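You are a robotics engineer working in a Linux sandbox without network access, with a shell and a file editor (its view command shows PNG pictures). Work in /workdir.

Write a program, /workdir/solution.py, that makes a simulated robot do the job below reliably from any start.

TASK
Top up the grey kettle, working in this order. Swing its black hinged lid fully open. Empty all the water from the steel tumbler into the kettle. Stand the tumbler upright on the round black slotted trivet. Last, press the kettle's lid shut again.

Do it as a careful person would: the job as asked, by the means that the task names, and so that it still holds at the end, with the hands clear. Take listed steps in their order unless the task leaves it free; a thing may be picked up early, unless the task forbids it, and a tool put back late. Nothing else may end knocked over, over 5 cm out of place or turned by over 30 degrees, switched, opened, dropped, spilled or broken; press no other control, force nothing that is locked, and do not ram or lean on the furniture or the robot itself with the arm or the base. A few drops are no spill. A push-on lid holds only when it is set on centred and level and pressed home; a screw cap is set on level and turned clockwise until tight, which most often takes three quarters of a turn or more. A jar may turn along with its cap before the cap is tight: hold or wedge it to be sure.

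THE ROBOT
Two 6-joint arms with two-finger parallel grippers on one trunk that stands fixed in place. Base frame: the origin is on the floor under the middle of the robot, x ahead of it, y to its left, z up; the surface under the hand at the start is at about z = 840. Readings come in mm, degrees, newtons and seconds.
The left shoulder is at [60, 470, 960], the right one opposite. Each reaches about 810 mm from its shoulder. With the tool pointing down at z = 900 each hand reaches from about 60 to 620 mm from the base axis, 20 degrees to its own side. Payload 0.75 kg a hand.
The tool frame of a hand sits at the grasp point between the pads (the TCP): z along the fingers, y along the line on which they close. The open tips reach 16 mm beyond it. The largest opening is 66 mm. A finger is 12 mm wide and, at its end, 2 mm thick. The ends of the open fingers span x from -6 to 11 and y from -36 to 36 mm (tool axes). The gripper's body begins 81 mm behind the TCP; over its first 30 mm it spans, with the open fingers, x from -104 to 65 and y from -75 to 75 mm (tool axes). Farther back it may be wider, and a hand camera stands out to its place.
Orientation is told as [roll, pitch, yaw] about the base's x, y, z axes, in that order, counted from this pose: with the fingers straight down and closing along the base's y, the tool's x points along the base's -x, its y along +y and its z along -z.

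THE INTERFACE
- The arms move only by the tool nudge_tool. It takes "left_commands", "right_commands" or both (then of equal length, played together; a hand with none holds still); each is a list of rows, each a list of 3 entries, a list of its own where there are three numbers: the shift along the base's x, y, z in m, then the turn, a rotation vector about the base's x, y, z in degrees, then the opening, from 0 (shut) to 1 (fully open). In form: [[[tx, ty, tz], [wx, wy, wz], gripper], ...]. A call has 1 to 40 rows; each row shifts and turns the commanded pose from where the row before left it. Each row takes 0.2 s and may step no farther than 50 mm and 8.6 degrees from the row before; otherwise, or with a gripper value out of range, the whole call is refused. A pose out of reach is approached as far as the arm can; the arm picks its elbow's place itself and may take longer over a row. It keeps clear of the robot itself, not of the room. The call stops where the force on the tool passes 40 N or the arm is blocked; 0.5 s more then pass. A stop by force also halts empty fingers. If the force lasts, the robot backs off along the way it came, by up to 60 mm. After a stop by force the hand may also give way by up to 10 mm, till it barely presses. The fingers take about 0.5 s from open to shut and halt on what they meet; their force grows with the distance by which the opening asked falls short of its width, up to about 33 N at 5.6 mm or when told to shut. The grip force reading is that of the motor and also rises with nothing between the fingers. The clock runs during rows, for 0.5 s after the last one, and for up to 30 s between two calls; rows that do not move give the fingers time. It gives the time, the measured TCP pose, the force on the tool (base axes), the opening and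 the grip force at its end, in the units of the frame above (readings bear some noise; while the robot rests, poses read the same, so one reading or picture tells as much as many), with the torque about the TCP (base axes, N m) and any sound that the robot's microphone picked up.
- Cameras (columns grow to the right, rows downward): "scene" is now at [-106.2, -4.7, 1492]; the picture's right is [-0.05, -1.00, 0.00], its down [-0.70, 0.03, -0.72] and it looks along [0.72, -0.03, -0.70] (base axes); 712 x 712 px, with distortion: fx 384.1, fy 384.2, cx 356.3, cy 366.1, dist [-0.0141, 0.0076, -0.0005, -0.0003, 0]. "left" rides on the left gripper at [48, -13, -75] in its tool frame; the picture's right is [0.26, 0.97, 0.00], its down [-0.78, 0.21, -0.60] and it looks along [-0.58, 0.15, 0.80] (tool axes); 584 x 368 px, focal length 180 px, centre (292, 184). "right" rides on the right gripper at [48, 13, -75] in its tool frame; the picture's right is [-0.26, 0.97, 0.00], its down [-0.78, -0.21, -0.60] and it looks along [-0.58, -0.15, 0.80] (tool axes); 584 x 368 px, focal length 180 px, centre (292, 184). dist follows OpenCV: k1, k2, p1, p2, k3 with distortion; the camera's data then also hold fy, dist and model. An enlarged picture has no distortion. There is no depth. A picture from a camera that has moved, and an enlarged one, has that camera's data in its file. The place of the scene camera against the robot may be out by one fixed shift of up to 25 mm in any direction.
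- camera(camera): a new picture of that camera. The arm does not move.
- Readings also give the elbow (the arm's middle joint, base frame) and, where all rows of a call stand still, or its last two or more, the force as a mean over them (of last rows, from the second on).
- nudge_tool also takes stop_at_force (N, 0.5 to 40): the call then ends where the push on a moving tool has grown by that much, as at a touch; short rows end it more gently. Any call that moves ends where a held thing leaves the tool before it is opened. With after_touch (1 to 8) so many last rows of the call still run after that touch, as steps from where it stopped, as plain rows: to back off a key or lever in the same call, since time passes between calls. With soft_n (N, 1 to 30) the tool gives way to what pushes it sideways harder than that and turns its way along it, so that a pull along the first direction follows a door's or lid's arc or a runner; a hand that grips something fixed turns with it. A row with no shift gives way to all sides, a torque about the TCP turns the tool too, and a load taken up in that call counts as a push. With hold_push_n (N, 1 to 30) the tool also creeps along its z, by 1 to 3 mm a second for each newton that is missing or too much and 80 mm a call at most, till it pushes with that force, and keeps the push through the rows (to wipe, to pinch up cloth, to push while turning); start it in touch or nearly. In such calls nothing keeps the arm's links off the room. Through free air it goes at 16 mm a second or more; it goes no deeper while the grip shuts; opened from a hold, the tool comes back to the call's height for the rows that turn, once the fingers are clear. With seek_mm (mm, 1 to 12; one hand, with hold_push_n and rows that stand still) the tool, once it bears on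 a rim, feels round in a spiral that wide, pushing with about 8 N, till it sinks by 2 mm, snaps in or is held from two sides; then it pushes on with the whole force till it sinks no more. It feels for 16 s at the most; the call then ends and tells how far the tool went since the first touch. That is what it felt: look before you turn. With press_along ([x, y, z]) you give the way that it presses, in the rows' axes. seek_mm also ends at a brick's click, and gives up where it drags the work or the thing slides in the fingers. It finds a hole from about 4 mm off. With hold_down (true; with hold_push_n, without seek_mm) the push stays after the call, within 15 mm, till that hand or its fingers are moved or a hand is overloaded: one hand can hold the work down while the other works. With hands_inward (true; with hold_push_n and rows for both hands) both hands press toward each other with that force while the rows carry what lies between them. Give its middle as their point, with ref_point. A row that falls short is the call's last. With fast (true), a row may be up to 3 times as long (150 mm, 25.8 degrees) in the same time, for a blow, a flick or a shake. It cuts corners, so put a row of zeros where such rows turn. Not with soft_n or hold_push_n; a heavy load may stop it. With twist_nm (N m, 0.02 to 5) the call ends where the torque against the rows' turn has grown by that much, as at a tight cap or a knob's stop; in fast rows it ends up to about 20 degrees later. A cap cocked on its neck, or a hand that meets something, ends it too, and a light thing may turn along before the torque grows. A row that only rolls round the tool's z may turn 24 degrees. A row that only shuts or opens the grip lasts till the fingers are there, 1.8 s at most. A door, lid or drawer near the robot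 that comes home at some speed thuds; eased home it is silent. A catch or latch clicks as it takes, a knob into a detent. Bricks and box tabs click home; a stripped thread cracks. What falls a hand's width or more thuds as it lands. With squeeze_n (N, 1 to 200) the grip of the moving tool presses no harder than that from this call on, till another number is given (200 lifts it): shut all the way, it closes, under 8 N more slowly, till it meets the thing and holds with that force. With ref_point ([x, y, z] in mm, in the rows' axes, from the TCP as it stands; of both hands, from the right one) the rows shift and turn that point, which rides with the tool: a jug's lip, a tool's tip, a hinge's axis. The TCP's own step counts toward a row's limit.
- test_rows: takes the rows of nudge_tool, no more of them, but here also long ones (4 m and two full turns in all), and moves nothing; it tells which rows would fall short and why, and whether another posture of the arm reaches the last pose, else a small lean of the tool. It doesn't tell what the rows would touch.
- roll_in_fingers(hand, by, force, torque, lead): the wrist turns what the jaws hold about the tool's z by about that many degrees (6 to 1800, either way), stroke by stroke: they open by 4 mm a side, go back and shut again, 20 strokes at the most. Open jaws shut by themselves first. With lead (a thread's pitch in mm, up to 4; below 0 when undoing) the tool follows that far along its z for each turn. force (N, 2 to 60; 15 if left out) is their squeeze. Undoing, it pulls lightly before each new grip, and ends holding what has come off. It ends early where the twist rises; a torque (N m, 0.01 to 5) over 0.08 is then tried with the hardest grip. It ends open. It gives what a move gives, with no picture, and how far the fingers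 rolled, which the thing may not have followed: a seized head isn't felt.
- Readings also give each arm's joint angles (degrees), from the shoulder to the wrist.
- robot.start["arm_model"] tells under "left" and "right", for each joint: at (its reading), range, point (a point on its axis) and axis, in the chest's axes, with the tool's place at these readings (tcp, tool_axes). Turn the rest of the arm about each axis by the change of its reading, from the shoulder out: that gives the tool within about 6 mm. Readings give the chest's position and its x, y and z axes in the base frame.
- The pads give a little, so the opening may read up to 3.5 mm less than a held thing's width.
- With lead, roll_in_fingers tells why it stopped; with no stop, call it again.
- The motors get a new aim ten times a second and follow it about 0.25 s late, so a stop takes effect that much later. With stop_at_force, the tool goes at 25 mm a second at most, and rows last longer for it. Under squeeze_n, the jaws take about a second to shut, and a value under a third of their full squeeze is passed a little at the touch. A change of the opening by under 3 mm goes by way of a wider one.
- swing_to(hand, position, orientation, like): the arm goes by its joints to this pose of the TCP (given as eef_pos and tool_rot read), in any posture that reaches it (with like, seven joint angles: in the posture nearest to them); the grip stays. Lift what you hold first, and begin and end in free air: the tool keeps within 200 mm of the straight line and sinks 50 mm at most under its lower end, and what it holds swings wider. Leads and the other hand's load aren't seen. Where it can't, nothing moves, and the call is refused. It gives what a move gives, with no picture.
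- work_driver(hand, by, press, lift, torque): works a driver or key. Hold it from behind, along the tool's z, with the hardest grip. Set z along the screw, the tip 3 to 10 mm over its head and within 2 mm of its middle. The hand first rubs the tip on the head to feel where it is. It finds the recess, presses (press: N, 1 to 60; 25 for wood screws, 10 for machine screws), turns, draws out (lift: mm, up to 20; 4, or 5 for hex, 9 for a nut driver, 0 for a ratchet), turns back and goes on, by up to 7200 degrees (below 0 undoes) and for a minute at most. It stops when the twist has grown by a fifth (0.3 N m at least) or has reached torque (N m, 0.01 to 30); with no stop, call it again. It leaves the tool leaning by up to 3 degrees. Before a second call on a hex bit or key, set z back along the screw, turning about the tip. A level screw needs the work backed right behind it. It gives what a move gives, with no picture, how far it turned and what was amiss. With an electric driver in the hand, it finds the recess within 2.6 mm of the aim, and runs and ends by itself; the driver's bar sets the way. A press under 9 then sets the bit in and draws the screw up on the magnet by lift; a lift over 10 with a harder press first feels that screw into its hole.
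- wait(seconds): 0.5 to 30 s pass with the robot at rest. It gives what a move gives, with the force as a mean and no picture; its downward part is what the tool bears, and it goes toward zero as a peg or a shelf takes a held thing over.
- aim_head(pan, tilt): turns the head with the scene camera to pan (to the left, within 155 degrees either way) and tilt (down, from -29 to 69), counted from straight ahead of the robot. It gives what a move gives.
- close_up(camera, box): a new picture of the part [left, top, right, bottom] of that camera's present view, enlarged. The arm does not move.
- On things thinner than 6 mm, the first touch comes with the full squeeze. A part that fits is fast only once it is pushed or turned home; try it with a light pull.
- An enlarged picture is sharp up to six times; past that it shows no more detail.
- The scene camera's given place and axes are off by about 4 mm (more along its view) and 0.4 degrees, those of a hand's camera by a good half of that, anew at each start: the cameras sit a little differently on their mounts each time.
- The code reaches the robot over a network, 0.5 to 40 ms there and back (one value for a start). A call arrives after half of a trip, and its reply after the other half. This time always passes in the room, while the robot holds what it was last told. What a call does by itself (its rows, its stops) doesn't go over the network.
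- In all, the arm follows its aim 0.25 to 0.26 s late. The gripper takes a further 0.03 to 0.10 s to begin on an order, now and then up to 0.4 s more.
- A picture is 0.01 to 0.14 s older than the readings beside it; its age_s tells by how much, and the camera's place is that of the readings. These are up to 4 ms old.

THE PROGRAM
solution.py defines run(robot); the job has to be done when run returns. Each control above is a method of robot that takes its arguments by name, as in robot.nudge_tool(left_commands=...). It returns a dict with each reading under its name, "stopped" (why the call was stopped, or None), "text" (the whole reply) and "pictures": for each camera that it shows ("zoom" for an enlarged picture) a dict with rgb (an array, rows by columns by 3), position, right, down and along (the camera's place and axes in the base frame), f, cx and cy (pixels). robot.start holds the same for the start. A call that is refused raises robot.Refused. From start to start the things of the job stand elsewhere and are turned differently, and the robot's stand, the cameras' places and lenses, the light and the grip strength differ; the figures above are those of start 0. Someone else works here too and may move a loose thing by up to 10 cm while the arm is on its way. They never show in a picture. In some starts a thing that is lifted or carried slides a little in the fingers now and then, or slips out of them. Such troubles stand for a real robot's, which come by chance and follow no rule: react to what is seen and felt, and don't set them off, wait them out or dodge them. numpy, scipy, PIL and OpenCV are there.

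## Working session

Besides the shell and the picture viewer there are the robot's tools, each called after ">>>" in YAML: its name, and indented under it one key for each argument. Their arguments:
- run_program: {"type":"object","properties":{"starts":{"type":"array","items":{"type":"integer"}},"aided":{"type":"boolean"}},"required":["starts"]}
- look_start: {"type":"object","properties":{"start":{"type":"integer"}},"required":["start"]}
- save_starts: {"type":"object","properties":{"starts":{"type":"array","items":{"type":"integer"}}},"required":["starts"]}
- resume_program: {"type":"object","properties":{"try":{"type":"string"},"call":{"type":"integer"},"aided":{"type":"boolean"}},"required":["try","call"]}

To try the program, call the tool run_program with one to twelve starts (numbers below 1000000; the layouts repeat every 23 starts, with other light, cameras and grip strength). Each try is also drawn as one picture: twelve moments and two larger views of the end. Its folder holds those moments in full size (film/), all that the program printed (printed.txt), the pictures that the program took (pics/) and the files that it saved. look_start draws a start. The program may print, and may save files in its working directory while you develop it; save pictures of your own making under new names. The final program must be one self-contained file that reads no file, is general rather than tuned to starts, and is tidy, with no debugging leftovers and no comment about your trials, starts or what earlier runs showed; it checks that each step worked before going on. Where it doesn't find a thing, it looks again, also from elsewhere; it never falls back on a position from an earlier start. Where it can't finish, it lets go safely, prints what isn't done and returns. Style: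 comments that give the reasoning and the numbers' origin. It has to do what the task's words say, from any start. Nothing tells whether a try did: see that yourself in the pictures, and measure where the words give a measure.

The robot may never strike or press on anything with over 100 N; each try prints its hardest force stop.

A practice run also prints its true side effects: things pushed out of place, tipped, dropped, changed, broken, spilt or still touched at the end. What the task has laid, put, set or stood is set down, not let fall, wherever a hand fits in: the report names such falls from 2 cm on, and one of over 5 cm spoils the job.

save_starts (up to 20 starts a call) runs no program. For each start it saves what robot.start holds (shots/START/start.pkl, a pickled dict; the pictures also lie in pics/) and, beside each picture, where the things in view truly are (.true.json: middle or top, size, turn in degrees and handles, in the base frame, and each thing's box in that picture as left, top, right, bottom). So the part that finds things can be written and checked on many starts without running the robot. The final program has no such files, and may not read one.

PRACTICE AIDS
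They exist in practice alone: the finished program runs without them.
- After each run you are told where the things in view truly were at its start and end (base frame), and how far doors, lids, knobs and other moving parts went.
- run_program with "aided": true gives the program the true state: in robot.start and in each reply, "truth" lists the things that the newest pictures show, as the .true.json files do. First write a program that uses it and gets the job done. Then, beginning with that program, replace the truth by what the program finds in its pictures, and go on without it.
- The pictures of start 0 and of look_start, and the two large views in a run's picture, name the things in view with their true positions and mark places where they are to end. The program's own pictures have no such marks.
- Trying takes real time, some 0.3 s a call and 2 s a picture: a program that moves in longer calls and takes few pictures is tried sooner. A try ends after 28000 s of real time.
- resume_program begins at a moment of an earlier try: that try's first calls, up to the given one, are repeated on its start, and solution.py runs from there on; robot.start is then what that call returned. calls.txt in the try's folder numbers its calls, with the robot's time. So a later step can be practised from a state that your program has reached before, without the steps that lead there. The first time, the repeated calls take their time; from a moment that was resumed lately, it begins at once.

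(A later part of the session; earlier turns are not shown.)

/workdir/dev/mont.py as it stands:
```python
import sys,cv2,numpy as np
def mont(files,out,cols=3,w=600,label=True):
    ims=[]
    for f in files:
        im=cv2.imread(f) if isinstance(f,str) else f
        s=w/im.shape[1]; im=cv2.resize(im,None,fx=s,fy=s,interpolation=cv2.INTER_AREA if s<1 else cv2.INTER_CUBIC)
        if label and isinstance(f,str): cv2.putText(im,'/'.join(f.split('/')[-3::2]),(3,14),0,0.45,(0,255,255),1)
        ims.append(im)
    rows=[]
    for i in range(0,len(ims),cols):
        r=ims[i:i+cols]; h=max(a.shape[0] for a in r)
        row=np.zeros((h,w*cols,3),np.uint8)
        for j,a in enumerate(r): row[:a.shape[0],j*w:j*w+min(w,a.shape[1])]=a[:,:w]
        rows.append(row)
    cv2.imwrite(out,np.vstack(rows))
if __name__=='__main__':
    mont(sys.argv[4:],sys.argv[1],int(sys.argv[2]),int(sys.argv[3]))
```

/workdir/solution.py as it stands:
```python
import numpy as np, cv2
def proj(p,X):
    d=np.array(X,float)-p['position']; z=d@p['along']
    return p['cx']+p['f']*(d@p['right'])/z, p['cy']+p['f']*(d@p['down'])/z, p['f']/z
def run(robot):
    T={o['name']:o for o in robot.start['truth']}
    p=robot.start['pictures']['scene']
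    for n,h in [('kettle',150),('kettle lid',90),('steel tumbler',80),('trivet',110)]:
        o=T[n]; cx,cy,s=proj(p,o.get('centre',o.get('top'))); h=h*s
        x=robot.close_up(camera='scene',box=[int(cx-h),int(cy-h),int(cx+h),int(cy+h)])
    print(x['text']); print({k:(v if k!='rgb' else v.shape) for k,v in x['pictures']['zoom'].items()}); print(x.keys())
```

View /workdir/dev/a.png

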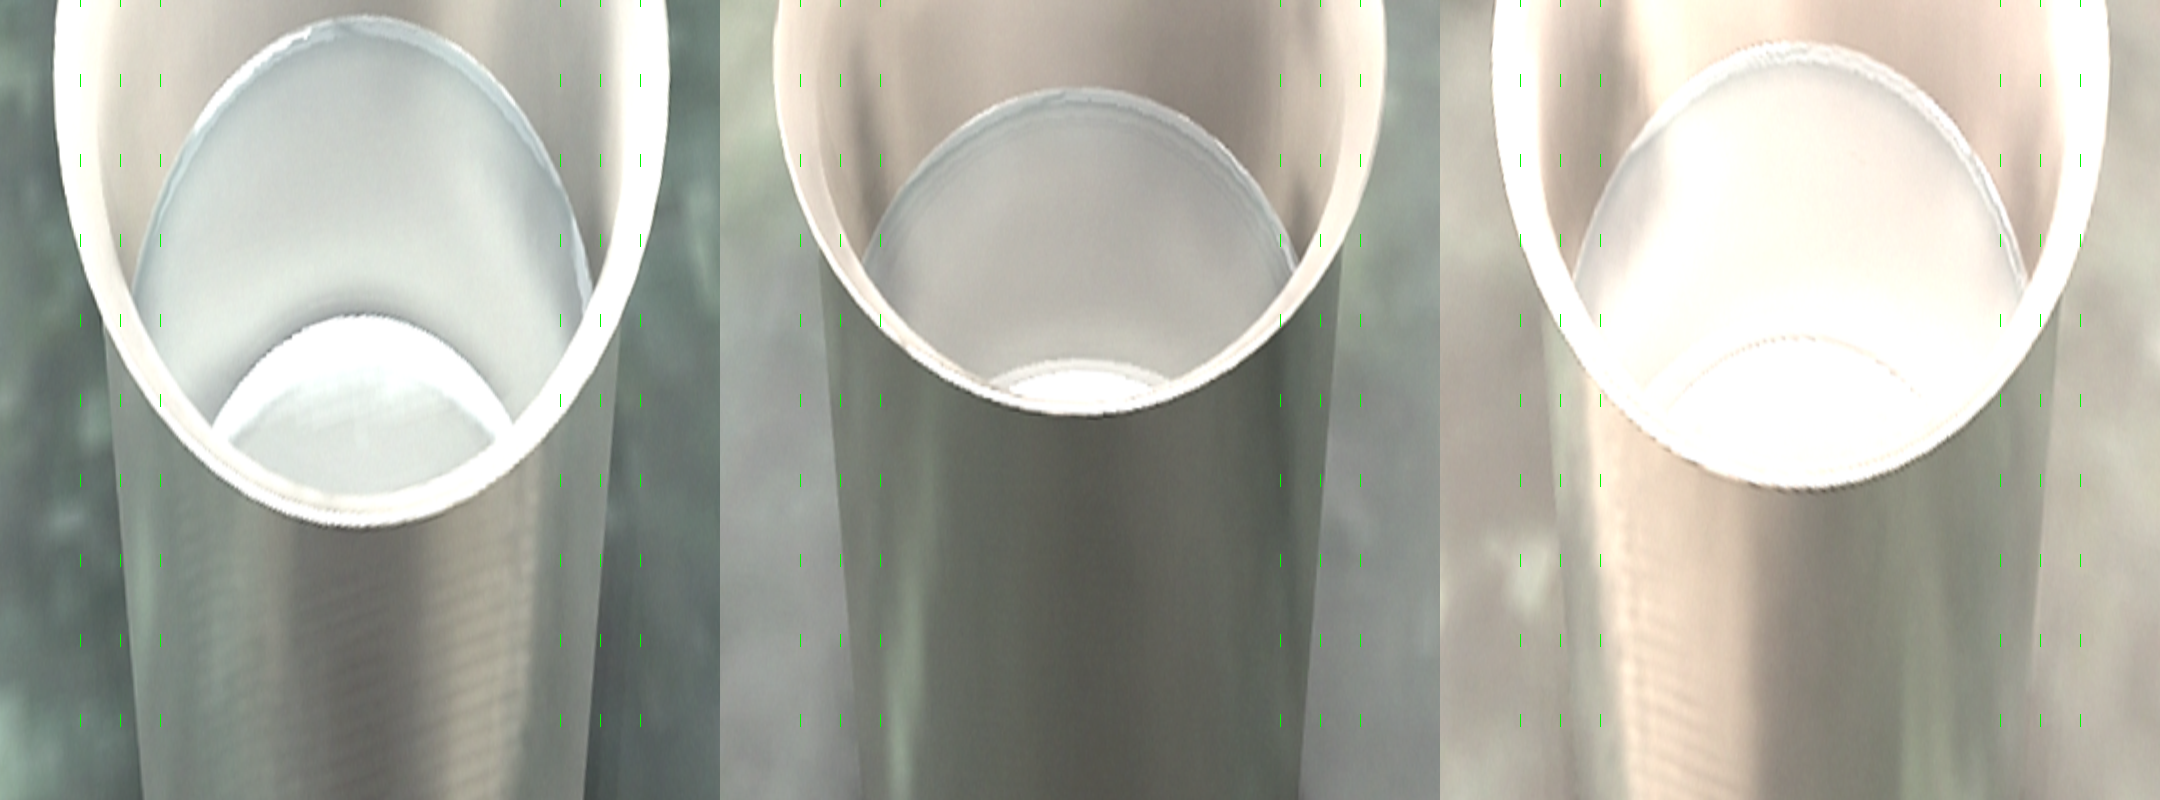

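```bash
cd /workdir; cat > dev/base.py <<'E'
import numpy as np, cv2, pickle, time
from scipy.spatial.transform import Rotation as Rot
R0=np.diag([-1.,1,-1])
SH={'left':np.array([60.,470,960]),'right':np.array([60.,-470,960])}
def rv(v): return Rot.from_rotvec(v,degrees=True).as_matrix()
def logr(R): return Rot.from_matrix(R).as_rotvec(degrees=True)
def ori(az,pitch,roll=0):
    return rv([0,0,az])@rv([0,pitch-90,0])@R0@rv([0,0,roll])
def azim(h,p): d=np.asarray(p)-SH[h]; return np.degrees(np.arctan2(d[1],d[0]))
def pose(r,h): return np.array(r[h+'_eef_pos'],float), Rot.from_euler('xyz',r[h+'_tool_rot'],degrees=True).as_matrix()@R0
def proj(p,X):
    d=np.asarray(X,float)-p['position']; z=d@p['along']
    return np.stack([p['cx']+p['f']*(d@p['right'])/z, p['cy']+p.get('fy',p['f'])*(d@p['down'])/z],-1)
class Dev:
    def __init__(s,robot):
        s.robot=robot; s.r=robot.start; s.scene=robot.start.get('pictures',{}).get('scene')
        s.cmd={h:pose(s.r,h) for h in SH}; s.g={h:1.0 for h in SH}; s.log=[]
        s.T={o['name']:o for o in robot.start.get('truth',[])}
    def note(s,tag,h,r,**k):
        s.log.append(dict(tag=tag,h=h,cmd=s.cmd[h],r={a:b for a,b in r.items() if a!='pictures'},pics=r.get('pictures'),**k))
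    def save(s): pickle.dump(s.log,open('log.pkl','wb'))
    def zoom(s,X,half):
        p=s.scene; c=proj(p,X); h=half*p['f']/((np.asarray(X)-p['position'])@p['along'])
        return s.robot.close_up(camera='scene',box=[int(c[0]-h),int(c[1]-h),int(c[0]+h),int(c[1]+h)])
    def path(s,h,poses,g=None,step=25,turn=6,hold=0,tag='',**k):
        if g is not None: s.g[h]=g
        rows=[]; p,R=s.cmd[h]
        for q,Q in poses:
            q=np.asarray(q,float); w=logr(Q@R.T); n=int(max(1,np.ceil(np.linalg.norm(q-p)/step),np.ceil(np.linalg.norm(w)/turn)))
            rows+=[[list((q-p)/n/1000),list(w/n),s.g[h]]]*n; p,R=q,Q
        rows+=[[[0,0,0],[0,0,0],s.g[h]]]*hold
        for i in range(0,len(rows),40):
            r=s.robot.nudge_tool(**{h+'_commands':rows[i:i+40]},**k)
            if r['stopped']: print('STOPPED',r['text']); break
        s.cmd[h]=(p,R); s.r=r; a,A=pose(r,h)
        print(tag,h,'t',r['time'],'pos',a,'err',np.round(a-p,1),np.round(logr(A@R.T),1),'F',r[h+'_force'],'q',r[h+'_joint angles'],'open',r[h+'_opening'],r[h+'_grasp_force'],r.get('sound',''))
        s.note(tag,h,r)
        return r
    def go(s,h,p,R,**k): return s.path(h,[(p,R)],**k)
E
cat > dev/e1.py <<'E'
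def run(robot):
    d=Dev(robot); h='left'
    t=time.time()
    r=d.go(h,*d.cmd[h],tag='zero'); print(r['text']); print(r.keys(), r['pictures'].keys(), time.time()-t)
    p=np.array([300,200,1180.]); 
    r=d.go(h,p,ori(azim(h,p),60),tag='a')
    r=d.go(h,*d.cmd[h],tag='zero')
    r=d.go(h,*d.cmd[h],tag='zero')
    d.zoom(p+[-30,30,50],170)
    p=np.array([380,100,1180.]); 
    r=d.go(h,p,ori(azim(h,p),0),tag='b')
    d.zoom(p+[-50,50,0],170)
    r=d.go(h,p,ori(azim(h,p),0,90),tag='c')
    d.zoom(p+[-50,50,0],170)
    r=d.go(h,p,ori(azim(h,p),0,-90),tag='d')
    d.zoom(p+[-50,50,0],170)
    r=d.go(h,p,ori(-90,0,-50),tag='e')
    d.zoom(p+[0,70,0],150)
    r=d.go(h,p,ori(-90,0,40),tag='f')
    d.zoom(p+[0,70,0],150)
    r=d.go(h,p,ori(-90,0,40),g=0,tag='g',hold=4)
    d.zoom(p+[0,70,0],150)
    print(robot.camera(camera='left')['text'])
    print(robot.wait(seconds=0.5)['text'])
    print(robot.test_rows(left_commands=[[[0.5,0,0],[0,0,0],1]])['text'])
    print(time.time()-t)
E
cat dev/base.py dev/e1.py > solution.py
```

```text
(no output)
```

>>> run_program:
  starts: [0]
  aided: true

```text
start 0: the program crashed; ended at 5 s after 5 calls; force stops 0; side effects: none; picture: runs/005_start0/film.png
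truly, at the start (base frame, mm): kettle lid middle [444.0, 23.0, 1039.0], turned to -0.0 degrees (shut 0.0, open 82.0); steel tumbler middle [264.0, 50.0, 888.0], turned -94.0 degrees; kettle middle [440.0, 51.0, 938.0], turned 99.0 degrees; trivet top [470.0, -235.0, 858.0], turned 88.0 degrees; trivet middle [470.0, -235.0, 849.0], turned 88.0 degrees; water bowl middle [620.0, 400.0, 872.0], turned -90.0 degrees
truly, at the end (base frame, mm): kettle lid middle [444.0, 23.0, 1039.0], turned to -0.0 degrees (shut 0.0, open 82.0); steel tumbler middle [264.0, 50.0, 888.0], turned -94.0 degrees; kettle middle [440.0, 51.0, 938.0], turned 99.0 degrees; trivet top [470.0, -235.0, 858.0], turned 88.0 degrees; trivet middle [470.0, -235.0, 849.0], turned 88.0 degrees
truly, parts that move: kettle lid turns from 0 (shut) to 82 (open) degrees: -0 at the start, -0 to -0 on the way, -0 at the end
0.19, -0.07, -0.84]
left_moment: [0.0, -0.21, 0.03]
left_opening: 66.1
left_grasp_force: 0.1
left_joint angles: [0.1, -19.3, 0.0, 90.8, -0.1, 108.9, 0.1]
left_elbow: [17.5, 472.0, 1262.7]
right_eef_pos: [300.5, -469.7, 1158.4]
right_tool_rot: [0.1, 0.3, -0.1]
right_force: [0.1, -0.5, -0.7]
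right_mean force: [-0.27, -0.35, -0.97]
right_moment: [0.01, -0.32, 0.01]
right_opening: 66.0
right_grasp_force: 0.1
right_joint angles: [0.0, -19.3, 0.0, 90.7, 0.1, 108.9, 0.1]
right_elbow: [15.9, -471.2, 1262.1]
left joints allow a turn about the tool's z of: [170.0, -170.0]
chest position: [-0.2, -0.0, 960.0]
chest axes: [[1.0, 0.0, 0.0], [0.0, 1.0, 0.0], [0.0, 0.0, 1.0]]
head pan, tilt: [-2.7, 44.1]
dict_keys(['stopped', 'text', 'time', 'left_eef_pos', 'left_tool_rot', 'left_force', 'left_mean force', 'left_moment', 'left_opening', 'left_grasp_force', 'left_joint angles', 'left_elbow', 'right_eef_pos', 'right_tool_rot', 'right_force', 'right_mean force', 'right_moment', 'right_opening', 'right_grasp_force', 'right_joint angles', 'right_elbow', "left joints allow a turn about the tool's z of", 'chest position', 'chest axes', 'head pan, tilt', 'truth', 'pictures']) dict_keys([]) 0.5364634990692139
a left t 3.6 pos [ 298.3  202.6 1178.4] err [-1.7  2.6 -1.6] [-0.2  0.1  0.3] F [-5.7, 7.3, -6.6] q [48.2, -16.7, 0.0, 89.8, 0.1, 76.8, 0.1] open 66.1 0.0 
zero left t 4.3 pos [ 298.4  201.8 1178.5] err [-1.6  1.8 -1.5] [-0.1 -0.1  0.1] F [-5.6, 9.0, -9.3] q [48.4, -16.5, 0.0, 89.7, -0.1, 76.8, 0.1] open 66.1 0.0 
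zero left t 5.0 pos [ 298.4  201.7 1178.6] err [-1.6  1.7 -1.4] [-0.1 -0.1  0.1] F [-5.4, 8.1, -9.3] q [48.4, -16.5, 0.0, 89.7, -0.1, 76.8, 0.1] open 66.1 0.1 
Traceback (most recent call last):
  File "solution.py", line 48, in run
    d.zoom(p+[-30,30,50],170)
    ~~~~~~^^^^^^^^^^^^^^^^^^^
  File "solution.py", line 24, in zoom
    return s.robot.close_up(camera='scene',box=[int(c[0]-h),int(c[1]-h),int(c[0]+h),int(c[1]+h)])
           ~~~~~~~~~~~~~~~~^^^^^^^^^^^^^^^^^^^^^^^^^^^^^^^^^^^^^^^^^^^^^^^^^^^^^^^^^^^^^^^^^^^^^^
Refused: -8 is not a number from 0 to 712
```

```bash
cd /workdir; python3 - <<'E'
s=open('dev/base.py').read()
s=s.replace("""        return s.robot.close_up(camera='scene',box=[int(c[0]-h),int(c[1]-h),int(c[0]+h),int(c[1]+h)])""","""        h=min(h,355); c=np.clip(c,h,712-h)
        return s.robot.close_up(camera='scene',box=[int(c[0]-h),int(c[1]-h),int(c[0]+h),int(c[1]+h)])""")
open('dev/base.py','w').write(s)
s=open('dev/e1.py').read()
s=s.replace("print(r['text']); print(r.keys(), r['pictures'].keys(), time.time()-t)","").replace("    print(robot.camera(camera='left')['text'])\n    print(robot.wait(seconds=0.5)['text'])\n","    print(robot.camera(camera='left').keys())\n")
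open('dev/e1.py','w').write(s)
E
cat dev/base.py dev/e1.py > solution.py
```

```text
(no output)
```

>>> run_program:
  starts: [0]
  aided: true

```text
start 0: the program ran to its end; ended at 26 s after 19 calls; force stops 0; side effects: none; picture: runs/006_start0/film.png
truly, at the start (base frame, mm): kettle lid middle [444.0, 23.0, 1039.0], turned to -0.0 degrees (shut 0.0, open 82.0); steel tumbler middle [264.0, 50.0, 888.0], turned -94.0 degrees; kettle middle [440.0, 51.0, 938.0], turned 99.0 degrees; trivet top [470.0, -235.0, 858.0], turned 88.0 degrees; trivet middle [470.0, -235.0, 849.0], turned 88.0 degrees; water bowl middle [620.0, 400.0, 872.0], turned -90.0 degrees
truly, at the end (base frame, mm): kettle lid middle [444.0, 23.0, 1039.0], turned to -0.0 degrees (shut 0.0, open 82.0); steel tumbler middle [264.0, 50.0, 888.0], turned -94.0 degrees; kettle middle [440.0, 51.0, 938.0], turned 99.0 degrees; trivet top [470.0, -235.0, 858.0], turned 88.0 degrees; kettle switch middle [531.0, 90.0, 862.0], turned to -0.0 degrees (shut 0.0, open 14.0); trivet middle [470.0, -235.0, 849.0], turned 88.0 degrees
truly, parts that move: kettle lid turns from 0 (shut) to 82 (open) degrees: -0 at the start, -0 to -0 on the way, -0 at the end; kettle switch turns from 0 (shut) to 14 (open) degrees: -0 at the start, -0 to -0 on the way, -0 at the end
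zero left t 0.7 pos [ 300.2  469.6 1158.4] err [0. 0. 0.] [0. 0. 0.] F [0.2, 0.1, -1.7] q [0.1, -19.3, 0.0, 90.8, -0.1, 108.9, 0.1] open 66.1 0.1 
a left t 3.5 pos [ 297.9  203.2 1177.6] err [-2.1  3.2 -2.4] [0.3 0.5 0.6] F [-6.7, 7.9, -8.5] q [48.4, -16.4, 0.0, 89.5, -0.1, 77.5, 0.6] open 66.1 0.0 
zero left t 4.2 pos [ 298.3  201.2 1178.8] err [-1.7  1.2 -1.2] [-0.   0.2  0.2] F [-4.7, 4.7, -3.7] q [48.5, -16.3, 0.0, 89.4, 0.0, 77.1, 0.3] open 66.1 0.0 
zero left t 4.9 pos [ 298.4  201.1 1178.9] err [-1.6  1.1 -1.1] [-0.   0.2  0.2] F [-4.5, 4.0, -4.1] q [48.5, -16.3, 0.0, 89.4, 0.0, 77.1, 0.3] open 66.1 0.1 
b left t 7.6 pos [ 379.8  100.8 1181.4] err [-0.2  0.8  1.4] [-0.  -0.   0.2] F [0.7, 1.3, 5.9] q [49.2, -11.1, 0.0, 117.4, 1.1, -16.3, -1.1] open 66.1 0.0 
c left t 11.2 pos [ 380.1  100.  1177.9] err [ 0.1  0.  -2.1] [ 0.4  0.2 -0.7] F [-2.4, 5.0, -0.5] q [48.7, -10.8, 0.0, 117.5, -3.7, -16.2, -86.6] open 66.1 0.1 
d left t 17.7 pos [ 381.1  100.2 1174.9] err [ 1.1  0.2 -5.1] [1.1 0.7 0.9] F [-2.9, 3.7, -0.9] q [49.5, -10.7, 0.0, 117.5, 4.7, -15.6, 85.2] open 66.1 0.0 
e left t 20.2 pos [ 379.1  100.2 1176.2] err [-0.9  0.2 -3.8] [0.2 1.  1. ] F [-11.8, 4.7, -2.5] q [28.3, 2.0, 0.0, 103.7, -81.7, -61.9, 123.3] open 66.1 0.0 
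f left t 23.8 pos [ 379.2   99.8 1177.2] err [-0.8 -0.2 -2.8] [ 0.1  0.7 -0.5] F [-10.4, 3.2, -1.0] q [28.0, 2.8, 0.0, 102.6, -82.3, -63.5, 33.5] open 66.1 0.1 
g left t 25.7 pos [ 379.3   99.7 1177.3] err [-0.7 -0.3 -2.7] [ 0.1  0.5 -0.6] F [-11.5, 5.0, -3.3] q [28.0, 2.8, 0.0, 102.5, -82.4, -63.6, 33.4] open 0.0 26.0 
dict_keys(['stopped', 'text', 'taken', 'truth', 'pictures'])
left hand would fall short: row 1 (row 1: the arm is stretched; short by 282.0 mm and 0.0 degrees; no clear posture reaches the last pose from here)
26.699820041656494
```

```bash
cd /workdir; d=$(ls -d runs/* | tail -1); cat $d/printed.txt | head -8; python3 dev/mont.py dev/a.png 4 480 $d/pics/00[1-9]*.png
```

```text
zero left t 0.7 pos [ 300.2  469.6 1158.4] err [0. 0. 0.] [0. 0. 0.] F [0.2, 0.1, -1.7] q [0.1, -19.3, 0.0, 90.8, -0.1, 108.9, 0.1] open 66.1 0.1 
a left t 3.5 pos [ 297.9  203.2 1177.6] err [-2.1  3.2 -2.4] [0.3 0.5 0.6] F [-6.7, 7.9, -8.5] q [48.4, -16.4, 0.0, 89.5, -0.1, 77.5, 0.6] open 66.1 0.0 
zero left t 4.2 pos [ 298.3  201.2 1178.8] err [-1.7  1.2 -1.2] [-0.   0.2  0.2] F [-4.7, 4.7, -3.7] q [48.5, -16.3, 0.0, 89.4, 0.0, 77.1, 0.3] open 66.1 0.0 
zero left t 4.9 pos [ 298.4  201.1 1178.9] err [-1.6  1.1 -1.1] [-0.   0.2  0.2] F [-4.5, 4.0, -4.1] q [48.5, -16.3, 0.0, 89.4, 0.0, 77.1, 0.3] open 66.1 0.1 
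b left t 7.6 pos [ 379.8  100.8 1181.4] err [-0.2  0.8  1.4] [-0.  -0.   0.2] F [0.7, 1.3, 5.9] q [49.2, -11.1, 0.0, 117.4, 1.1, -16.3, -1.1] open 66.1 0.0 
c left t 11.2 pos [ 380.1  100.  1177.9] err [ 0.1  0.  -2.1] [ 0.4  0.2 -0.7] F [-2.4, 5.0, -0.5] q [48.7, -10.8, 0.0, 117.5, -3.7, -16.2, -86.6] open 66.1 0.1 
d left t 17.7 pos [ 381.1  100.2 1174.9] err [ 1.1  0.2 -5.1] [1.1 0.7 0.9] F [-2.9, 3.7, -0.9] q [49.5, -10.7, 0.0, 117.5, 4.7, -15.6, 85.2] open 66.1 0.0 
e left t 20.2 pos [ 379.1  100.2 1176.2] err [-0.9  0.2 -3.8] [0.2 1.  1. ] F [-11.8, 4.7, -2.5] q [28.3, 2.0, 0.0, 103.7, -81.7, -61.9, 123.3] open 66.1 0.0 
```

View /workdir/dev/a.png

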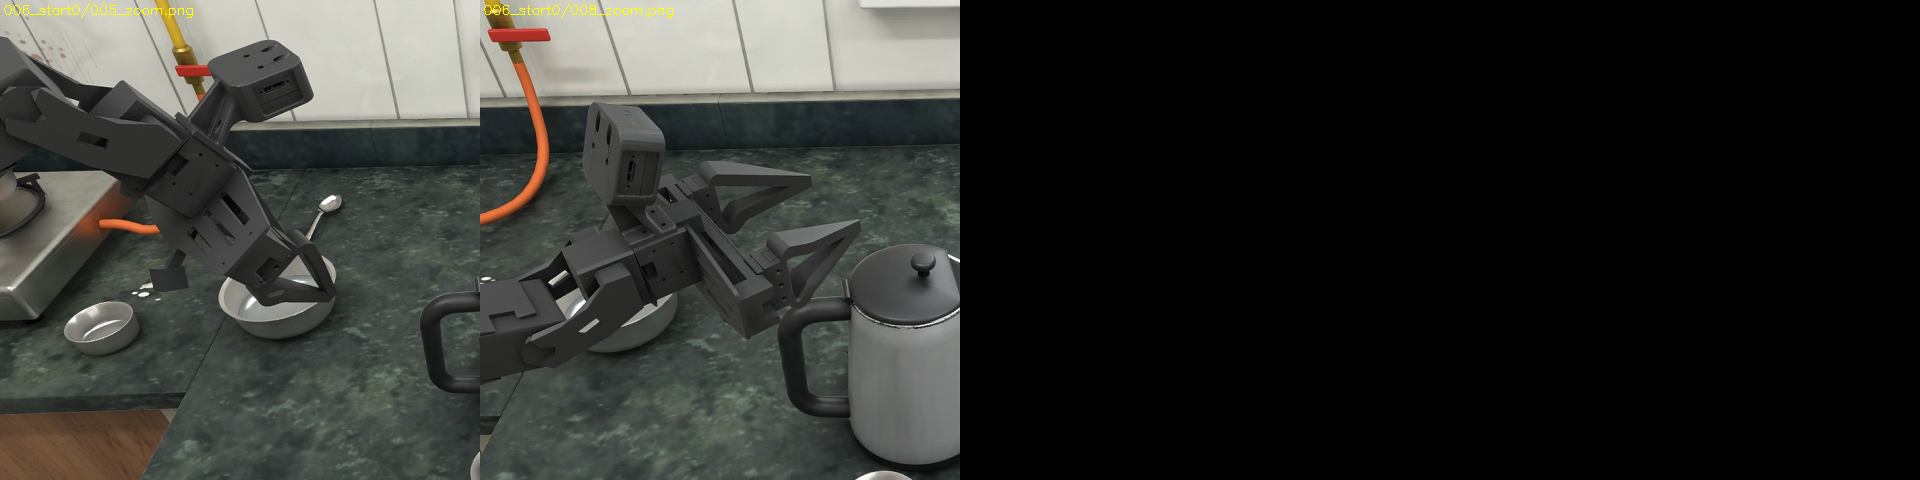

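```bash
cd /workdir; d=$(ls -d runs/* | tail -1); ls $d/pics; python3 dev/mont.py dev/a.png 3 640 $(ls $d/pics/*.png | grep -v 000_ | tail -n +3)
```

```text
000_left.json
000_left.png
000_right.json
000_right.png
000_scene.json
000_scene.png
005_zoom.json
005_zoom.png
008_zoom.json
008_zoom.png
010_zoom.json
010_zoom.png
013_zoom.json
013_zoom.png
015_zoom.json
015_zoom.png
018_zoom.json
018_zoom.png
020_zoom.json
020_zoom.png
021_left.json
021_left.png
```

View /workdir/dev/a.png

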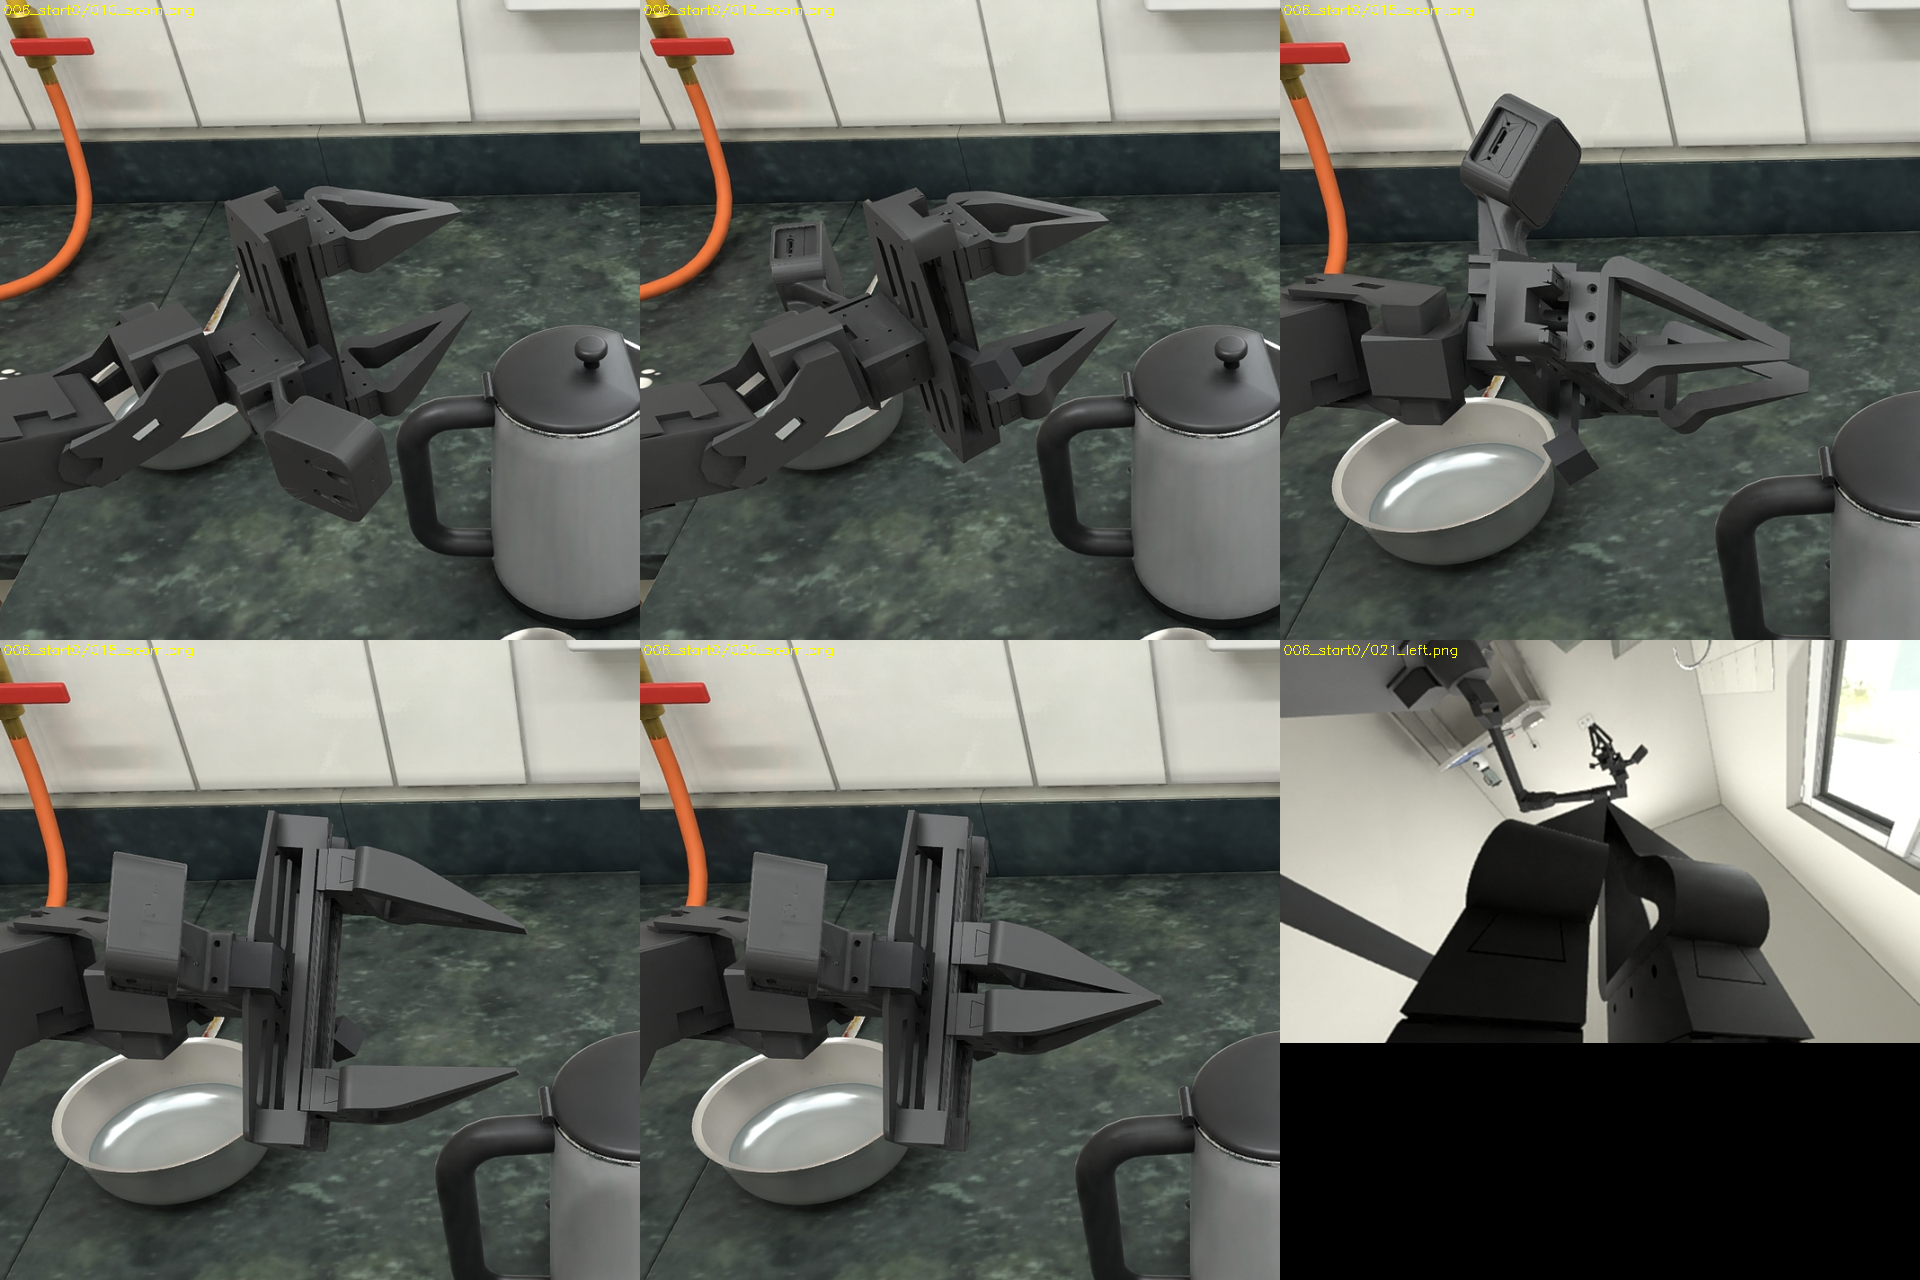

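```bash
cd /workdir; cat > dev/e2.py <<'E'
def run(robot):
    d=Dev(robot); rng=np.random.default_rng(1)
    for y in (250,-250):
        d.note('map','left',d.zoom([450,y,840],330))
    for h,sg in (('left',1),('right',-1)):
        d.note('look',h,robot.camera(camera=h),read=pose(d.r,h),q=d.r[h+'_joint angles'])
        for (x,y,z,pitch,daz,roll) in [(330,330,1150,90,0,0),(330,200,1170,90,0,0),(330,200,1170,70,0,0),(330,200,1170,55,0,0),(300,50,1170,55,0,0),(300,-50,1170,55,0,0),(300,50,1170,55,0,0),(300,50,1170,55,0,60),(300,50,1170,55,0,-60),(330,200,1170,70,25,0),(330,200,1170,70,-25,0),(330,300,1050,70,0,0),(330,300,950,70,0,0),(330,300,950,50,0,0),(330,330,1150,90,0,0)]:
            p=np.array([x,sg*y,z],float)
            d.go(h,p,ori(azim(h,p)+sg*daz,pitch,sg*roll),hold=2,step=40,turn=8)
            d.note('look',h,robot.camera(camera=h),read=pose(d.r,h),q=d.r[h+'_joint angles'])
        d.go(h,*pose(robot.start,h),step=40,turn=8)
    d.save()
E
cat dev/base.py dev/e2.py > solution.py
```

```text
(no output)
```

>>> run_program:
  starts: [0,3]
  aided: true

```text
start 0: the program ran to its end; ended at 61 s after 66 calls; force stops 0; side effects: none; picture: runs/007_start0/film.png
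truly, at the start (base frame, mm): kettle lid middle [444.0, 23.0, 1039.0], turned to -0.0 degrees (shut 0.0, open 82.0); steel tumbler middle [264.0, 50.0, 888.0], turned -94.0 degrees; kettle middle [440.0, 51.0, 938.0], turned 99.0 degrees; trivet top [470.0, -235.0, 858.0], turned 88.0 degrees; trivet middle [470.0, -235.0, 849.0], turned 88.0 degrees; water bowl middle [620.0, 400.0, 872.0], turned -90.0 degrees
truly, at the end (base frame, mm): kettle lid middle [444.0, 23.0, 1039.0], turned to -0.0 degrees (shut 0.0, open 82.0); steel tumbler middle [264.0, 50.0, 888.0], turned -94.0 degrees; kettle middle [440.0, 51.0, 938.0], turned 99.0 degrees; trivet top [470.0, -235.0, 858.0], turned 88.0 degrees; trivet middle [470.0, -235.0, 849.0], turned 88.0 degrees; water bowl middle [620.0, 400.0, 872.0], turned -90.0 degrees; insulated casserole middle [657.0, -491.0, 895.0], turned -90.0 degrees
truly, parts that move: kettle lid turns from 0 (shut) to 82 (open) degrees: -0 at the start, -0 to -0 on the way, -0 at the end; kettle switch turns from 0 (shut) to 14 (open) degrees: -0 at the start, -0 to -0 on the way, -0 at the end; top drawer slides from 0 (shut) to 465 (open) mm: 0 at the start, 0 to 0 on the way, 0 at the end; second drawer slides from 0 (shut) to 465 (open) mm: 0 at the start, 0 to 0 on the way, 0 at the end
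err [-2.3  0.  -1.7] [-0.   0.1 -0.1] F [-4.1, -4.2, -3.0] q [27.6, -8.6, 0.0, 82.6, 0.0, 106.1, 0.3] open 66.0 0.1 
 right t 33.8 pos [ 328.2 -200.1 1165.8] err [-1.8 -0.1 -4.2] [ 0.   0.  -0.3] F [-11.7, -12.4, -14.1] q [45.2, 8.8, 0.0, 57.9, 0.0, 113.3, 0.5] open 66.0 0.0 
 right t 35.3 pos [ 331.8 -196.2 1159.8] err [  1.8   3.8 -10.2] [-0.9  0.9  0. ] F [11.5, 10.1, 10.3] q [45.3, -4.8, 0.0, 78.4, -0.1, 87.8, 0.2] open 66.0 0.1 
 right t 36.7 pos [ 331.  -196.7 1161.2] err [ 1.   3.3 -8.8] [-0.9  1.   0.1] F [9.7, 9.4, 9.4] q [45.3, -14.8, 0.0, 92.8, 0.0, 68.4, 0.2] open 66.0 0.2 
 right t 38.4 pos [ 301.6  -49.4 1165.8] err [ 1.6  0.6 -4.2] [-0.3 -0.1 -0.2] F [-6.7, -14.0, -11.5] q [60.2, 4.0, 0.0, 71.5, -0.3, 69.7, 0.1] open 66.0 0.0 
 right t 39.9 pos [ 299.1   52.  1163.7] err [-0.9  2.  -6.3] [-0.2  0.3 -0.1] F [-10.7, -22.5, -15.5] q [65.4, 27.0, 0.0, 37.8, 0.0, 80.6, 0.3] open 66.0 0.0 
 right t 41.5 pos [ 302.3  -43.2 1155.7] err [  2.3   6.8 -14.3] [-1.5  0.8  0.2] F [7.6, 17.0, 9.3] q [60.4, 5.8, 0.0, 70.7, -0.1, 70.3, -0.1] open 66.0 0.0 
 right t 44.0 pos [ 301.5  -44.9 1153.7] err [  1.5   5.1 -16.3] [-1.4  1.5  0.1] F [2.9, 5.1, -3.1] q [60.1, 5.5, 0.0, 71.4, 0.7, 70.1, -60.1] open 66.0 0.1 
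 right t 47.9 pos [ 301.5  -46.5 1155.6] err [  1.5   3.5 -14.4] [-2.   0.3 -0.1] F [-2.1, -4.1, -9.0] q [60.6, 5.3, 0.0, 71.3, -0.9, 70.4, 60.2] open 66.0 0.1 
 right t 49.8 pos [ 331.6 -194.2 1161.2] err [ 1.6  5.8 -8.8] [-0.9  0.4  0.1] F [8.9, 11.4, 8.3] q [50.7, -3.2, 0.0, 76.5, -10.3, 90.3, 28.9] open 66.0 0.1 
 right t 52.2 pos [ 328.4 -199.8 1168.3] err [-1.6  0.2 -1.7] [-0.1  0.  -0. ] F [-10.0, -7.7, -11.5] q [40.1, -4.7, 0.0, 76.8, 9.8, 90.5, -28.4] open 66.0 0.0 
 right t 54.1 pos [ 328.2 -299.6 1046.2] err [-1.8  0.4 -3.8] [-0.4  0.6  0.5] F [10.6, 7.2, 5.1] q [32.3, -20.0, 0.0, 115.3, 0.2, 65.5, -0.5] open 66.0 0.0 
 right t 55.6 pos [ 328.6 -300.5  952.5] err [-1.4 -0.5  2.5] [ 0.3 -0.4  0.2] F [-0.6, 1.1, 7.2] q [32.3, -15.9, 0.0, 130.6, 0.0, 44.8, -0.2] open 66.0 0.1 
 right t 57.2 pos [ 328.  -300.6  945.8] err [-2.  -0.6 -4.2] [-0.5  0.8  0.1] F [9.9, 7.3, 0.3] q [32.3, -23.3, 0.0, 145.1, 0.3, 19.1, -0.3] open 66.0 0.0 
 right t 59.3 pos [ 329.2 -330.3 1149. ] err [-0.8 -0.3 -1. ] [ 0.1 -0.2  0.1] F [-11.4, -4.8, -10.7] q [27.5, -8.5, 0.0, 82.4, 0.0, 105.9, -0.1] open 66.0 0.1 
 right t 60.6 pos [ 305.8 -467.4 1156.3] err [ 5.2  2.3 -2.1] [-0.1  0.5  0.4] F [11.5, 0.8, 6.8] q [0.7, -18.1, 0.0, 90.2, 0.0, 108.8, 0.4] open 66.0 0.1

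start 3: the program ran to its end; ended at 61 s after 66 calls; force stops 0; side effects: none; picture: runs/007_start3/film.png
truly, at the start (base frame, mm): kettle lid middle [520.0, 40.0, 1039.0], turned to -0.0 degrees (shut 0.0, open 82.0); steel tumbler middle [339.0, -20.0, 888.0], turned 18.0 degrees; kettle middle [516.0, 68.0, 938.0], turned 100.0 degrees; trivet top [405.0, -269.0, 858.0], turned -95.0 degrees; trivet middle [405.0, -269.0, 849.0], turned -95.0 degrees
truly, at the end (base frame, mm): kettle lid middle [520.0, 40.0, 1039.0], turned to -0.0 degrees (shut 0.0, open 82.0); steel tumbler middle [339.0, -20.0, 888.0], turned 18.0 degrees; kettle middle [516.0, 68.0, 938.0], turned 100.0 degrees; trivet top [405.0, -269.0, 858.0], turned -95.0 degrees; trivet middle [405.0, -269.0, 849.0], turned -95.0 degrees
truly, parts that move: kettle lid turns from 0 (shut) to 82 (open) degrees: -0 at the start, -0 to -0 on the way, -0 at the end; kettle switch turns from 0 (shut) to 14 (open) degrees: -0 at the start, -0 to -0 on the way, -0 at the end; top drawer slides from 0 (shut) to 465 (open) mm: 0 at the start, 0 to 0 on the way, 0 at the end; second drawer slides from 0 (shut) to 465 (open) mm: 0 at the start, 0 to 0 on the way, 0 at the end
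.6 -3.2 -2.4] [-0.1  0.2 -0.5] F [-11.3, -6.8, -12.5] q [27.3, -9.2, 0.0, 83.4, 0.0, 106.0, 0.4] open 66.1 0.1 
 right t 34.2 pos [ 328.2 -198.8 1167.7] err [-1.8  1.2 -2.3] [-0.1  0.1 -0.3] F [-13.1, -13.7, -17.3] q [45.3, 9.3, 0.0, 56.9, 0.0, 113.9, 0.6] open 66.1 0.1 
 right t 35.7 pos [ 332.6 -195.6 1161.4] err [ 2.6  4.4 -8.6] [-1.1  0.8 -0.1] F [12.2, 10.2, 12.1] q [45.4, -4.5, 0.0, 77.6, -0.3, 88.3, 0.3] open 66.1 0.1 
 right t 37.1 pos [ 331.8 -195.6 1162.6] err [ 1.8  4.4 -7.4] [-0.7  0.8 -0. ] F [9.6, 11.0, 11.6] q [45.4, -14.6, 0.0, 92.5, -0.2, 68.3, 0.5] open 66.1 0.1 
 right t 38.8 pos [ 300.   -50.8 1166.2] err [ 0.  -0.8 -3.8] [-0.4  0.3 -0.5] F [-7.9, -15.2, -13.7] q [60.3, 3.9, 0.0, 71.5, -0.3, 70.2, 0.6] open 66.1 0.1 
 right t 40.4 pos [ 299.4   50.2 1164.6] err [-0.6  0.2 -5.4] [-0.3  0.1 -0.3] F [-11.5, -25.7, -19.1] q [65.4, 26.5, 0.0, 38.4, -0.3, 80.4, 0.4] open 66.1 0.0 
 right t 41.9 pos [ 300.8  -43.8 1156.1] err [  0.8   6.2 -13.9] [-1.3  0.7  0.1] F [9.2, 17.8, 11.3] q [60.6, 5.4, 0.0, 71.2, -0.3, 69.9, 0.2] open 66.1 0.1 
 right t 44.5 pos [ 301.6  -44.9 1156. ] err [  1.6   5.1 -14. ] [-1.1  1.3 -0.1] F [3.7, 5.1, 0.0] q [60.2, 5.3, 0.0, 71.3, 0.5, 70.0, -59.8] open 66.1 0.0 
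 right t 48.4 pos [ 302.   -46.6 1154.9] err [  2.    3.4 -15.1] [-2.   0.3 -0.3] F [-0.2, -1.0, -4.9] q [60.6, 5.2, 0.0, 71.5, -1.0, 70.2, 60.4] open 66.1 0.1 
 right t 50.4 pos [ 331.7 -192.1 1160.8] err [ 1.7  7.9 -9.2] [-0.9  0.6 -0.1] F [10.4, 12.9, 9.5] q [50.9, -2.8, 0.0, 75.9, -10.3, 90.7, 29.3] open 66.1 0.2 
 right t 52.7 pos [ 329.1 -199.7 1167.1] err [-0.9  0.3 -2.9] [ 0.2  0.1 -0. ] F [-11.9, -8.6, -14.0] q [39.9, -4.7, 0.0, 77.1, 10.1, 90.2, -28.5] open 66.1 0.1 
 right t 54.7 pos [ 330.7 -301.1 1045.1] err [ 0.7 -1.1 -4.9] [-0.5  0.4  0. ] F [8.9, 6.8, 5.0] q [32.0, -19.9, 0.0, 115.4, -0.1, 65.1, -0.3] open 66.1 0.1 
 right t 56.2 pos [ 327.3 -301.6  953. ] err [-2.7 -1.6  3. ] [ 0.3 -0.5  0. ] F [-0.1, -0.8, 6.8] q [32.2, -16.3, 0.0, 130.9, -0.1, 44.9, 0.0] open 66.1 0.1 
 right t 57.8 pos [ 327.7 -300.7  946.8] err [-2.3 -0.7 -3.2] [-0.3  0.5  0. ] F [10.0, 8.4, 0.4] q [32.3, -23.5, 0.0, 145.3, -0.2, 18.9, 0.2] open 66.1 0.1 
 right t 59.9 pos [ 327.1 -329.6 1148.4] err [-2.9  0.4 -1.6] [ 0.  -0.1  0.2] F [-12.1, -5.2, -13.3] q [27.8, -8.7, 0.0, 82.8, 0.0, 106.0, 0.2] open 66.1 0.1 
 right t 61.3 pos [ 304.5 -468.5 1157.6] err [ 4.2  1.3 -0.7] [-0.2 -0.   0.5] F [12.5, 0.5, 10.0] q [0.4, -18.5, 0.0, 90.2, -0.1, 108.8, 0.1] open 66.1 0.0
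```

```bash
cd /workdir; d=$(ls -d runs/*start0 | tail -1); ls $d; python3 dev/mont.py dev/a.png 4 440 $(ls $d/pics/*.png | grep -v 000_ | head -16)
```

```text
calls.txt
film
film.png
log.pkl
pics
printed.txt
solution.py
```

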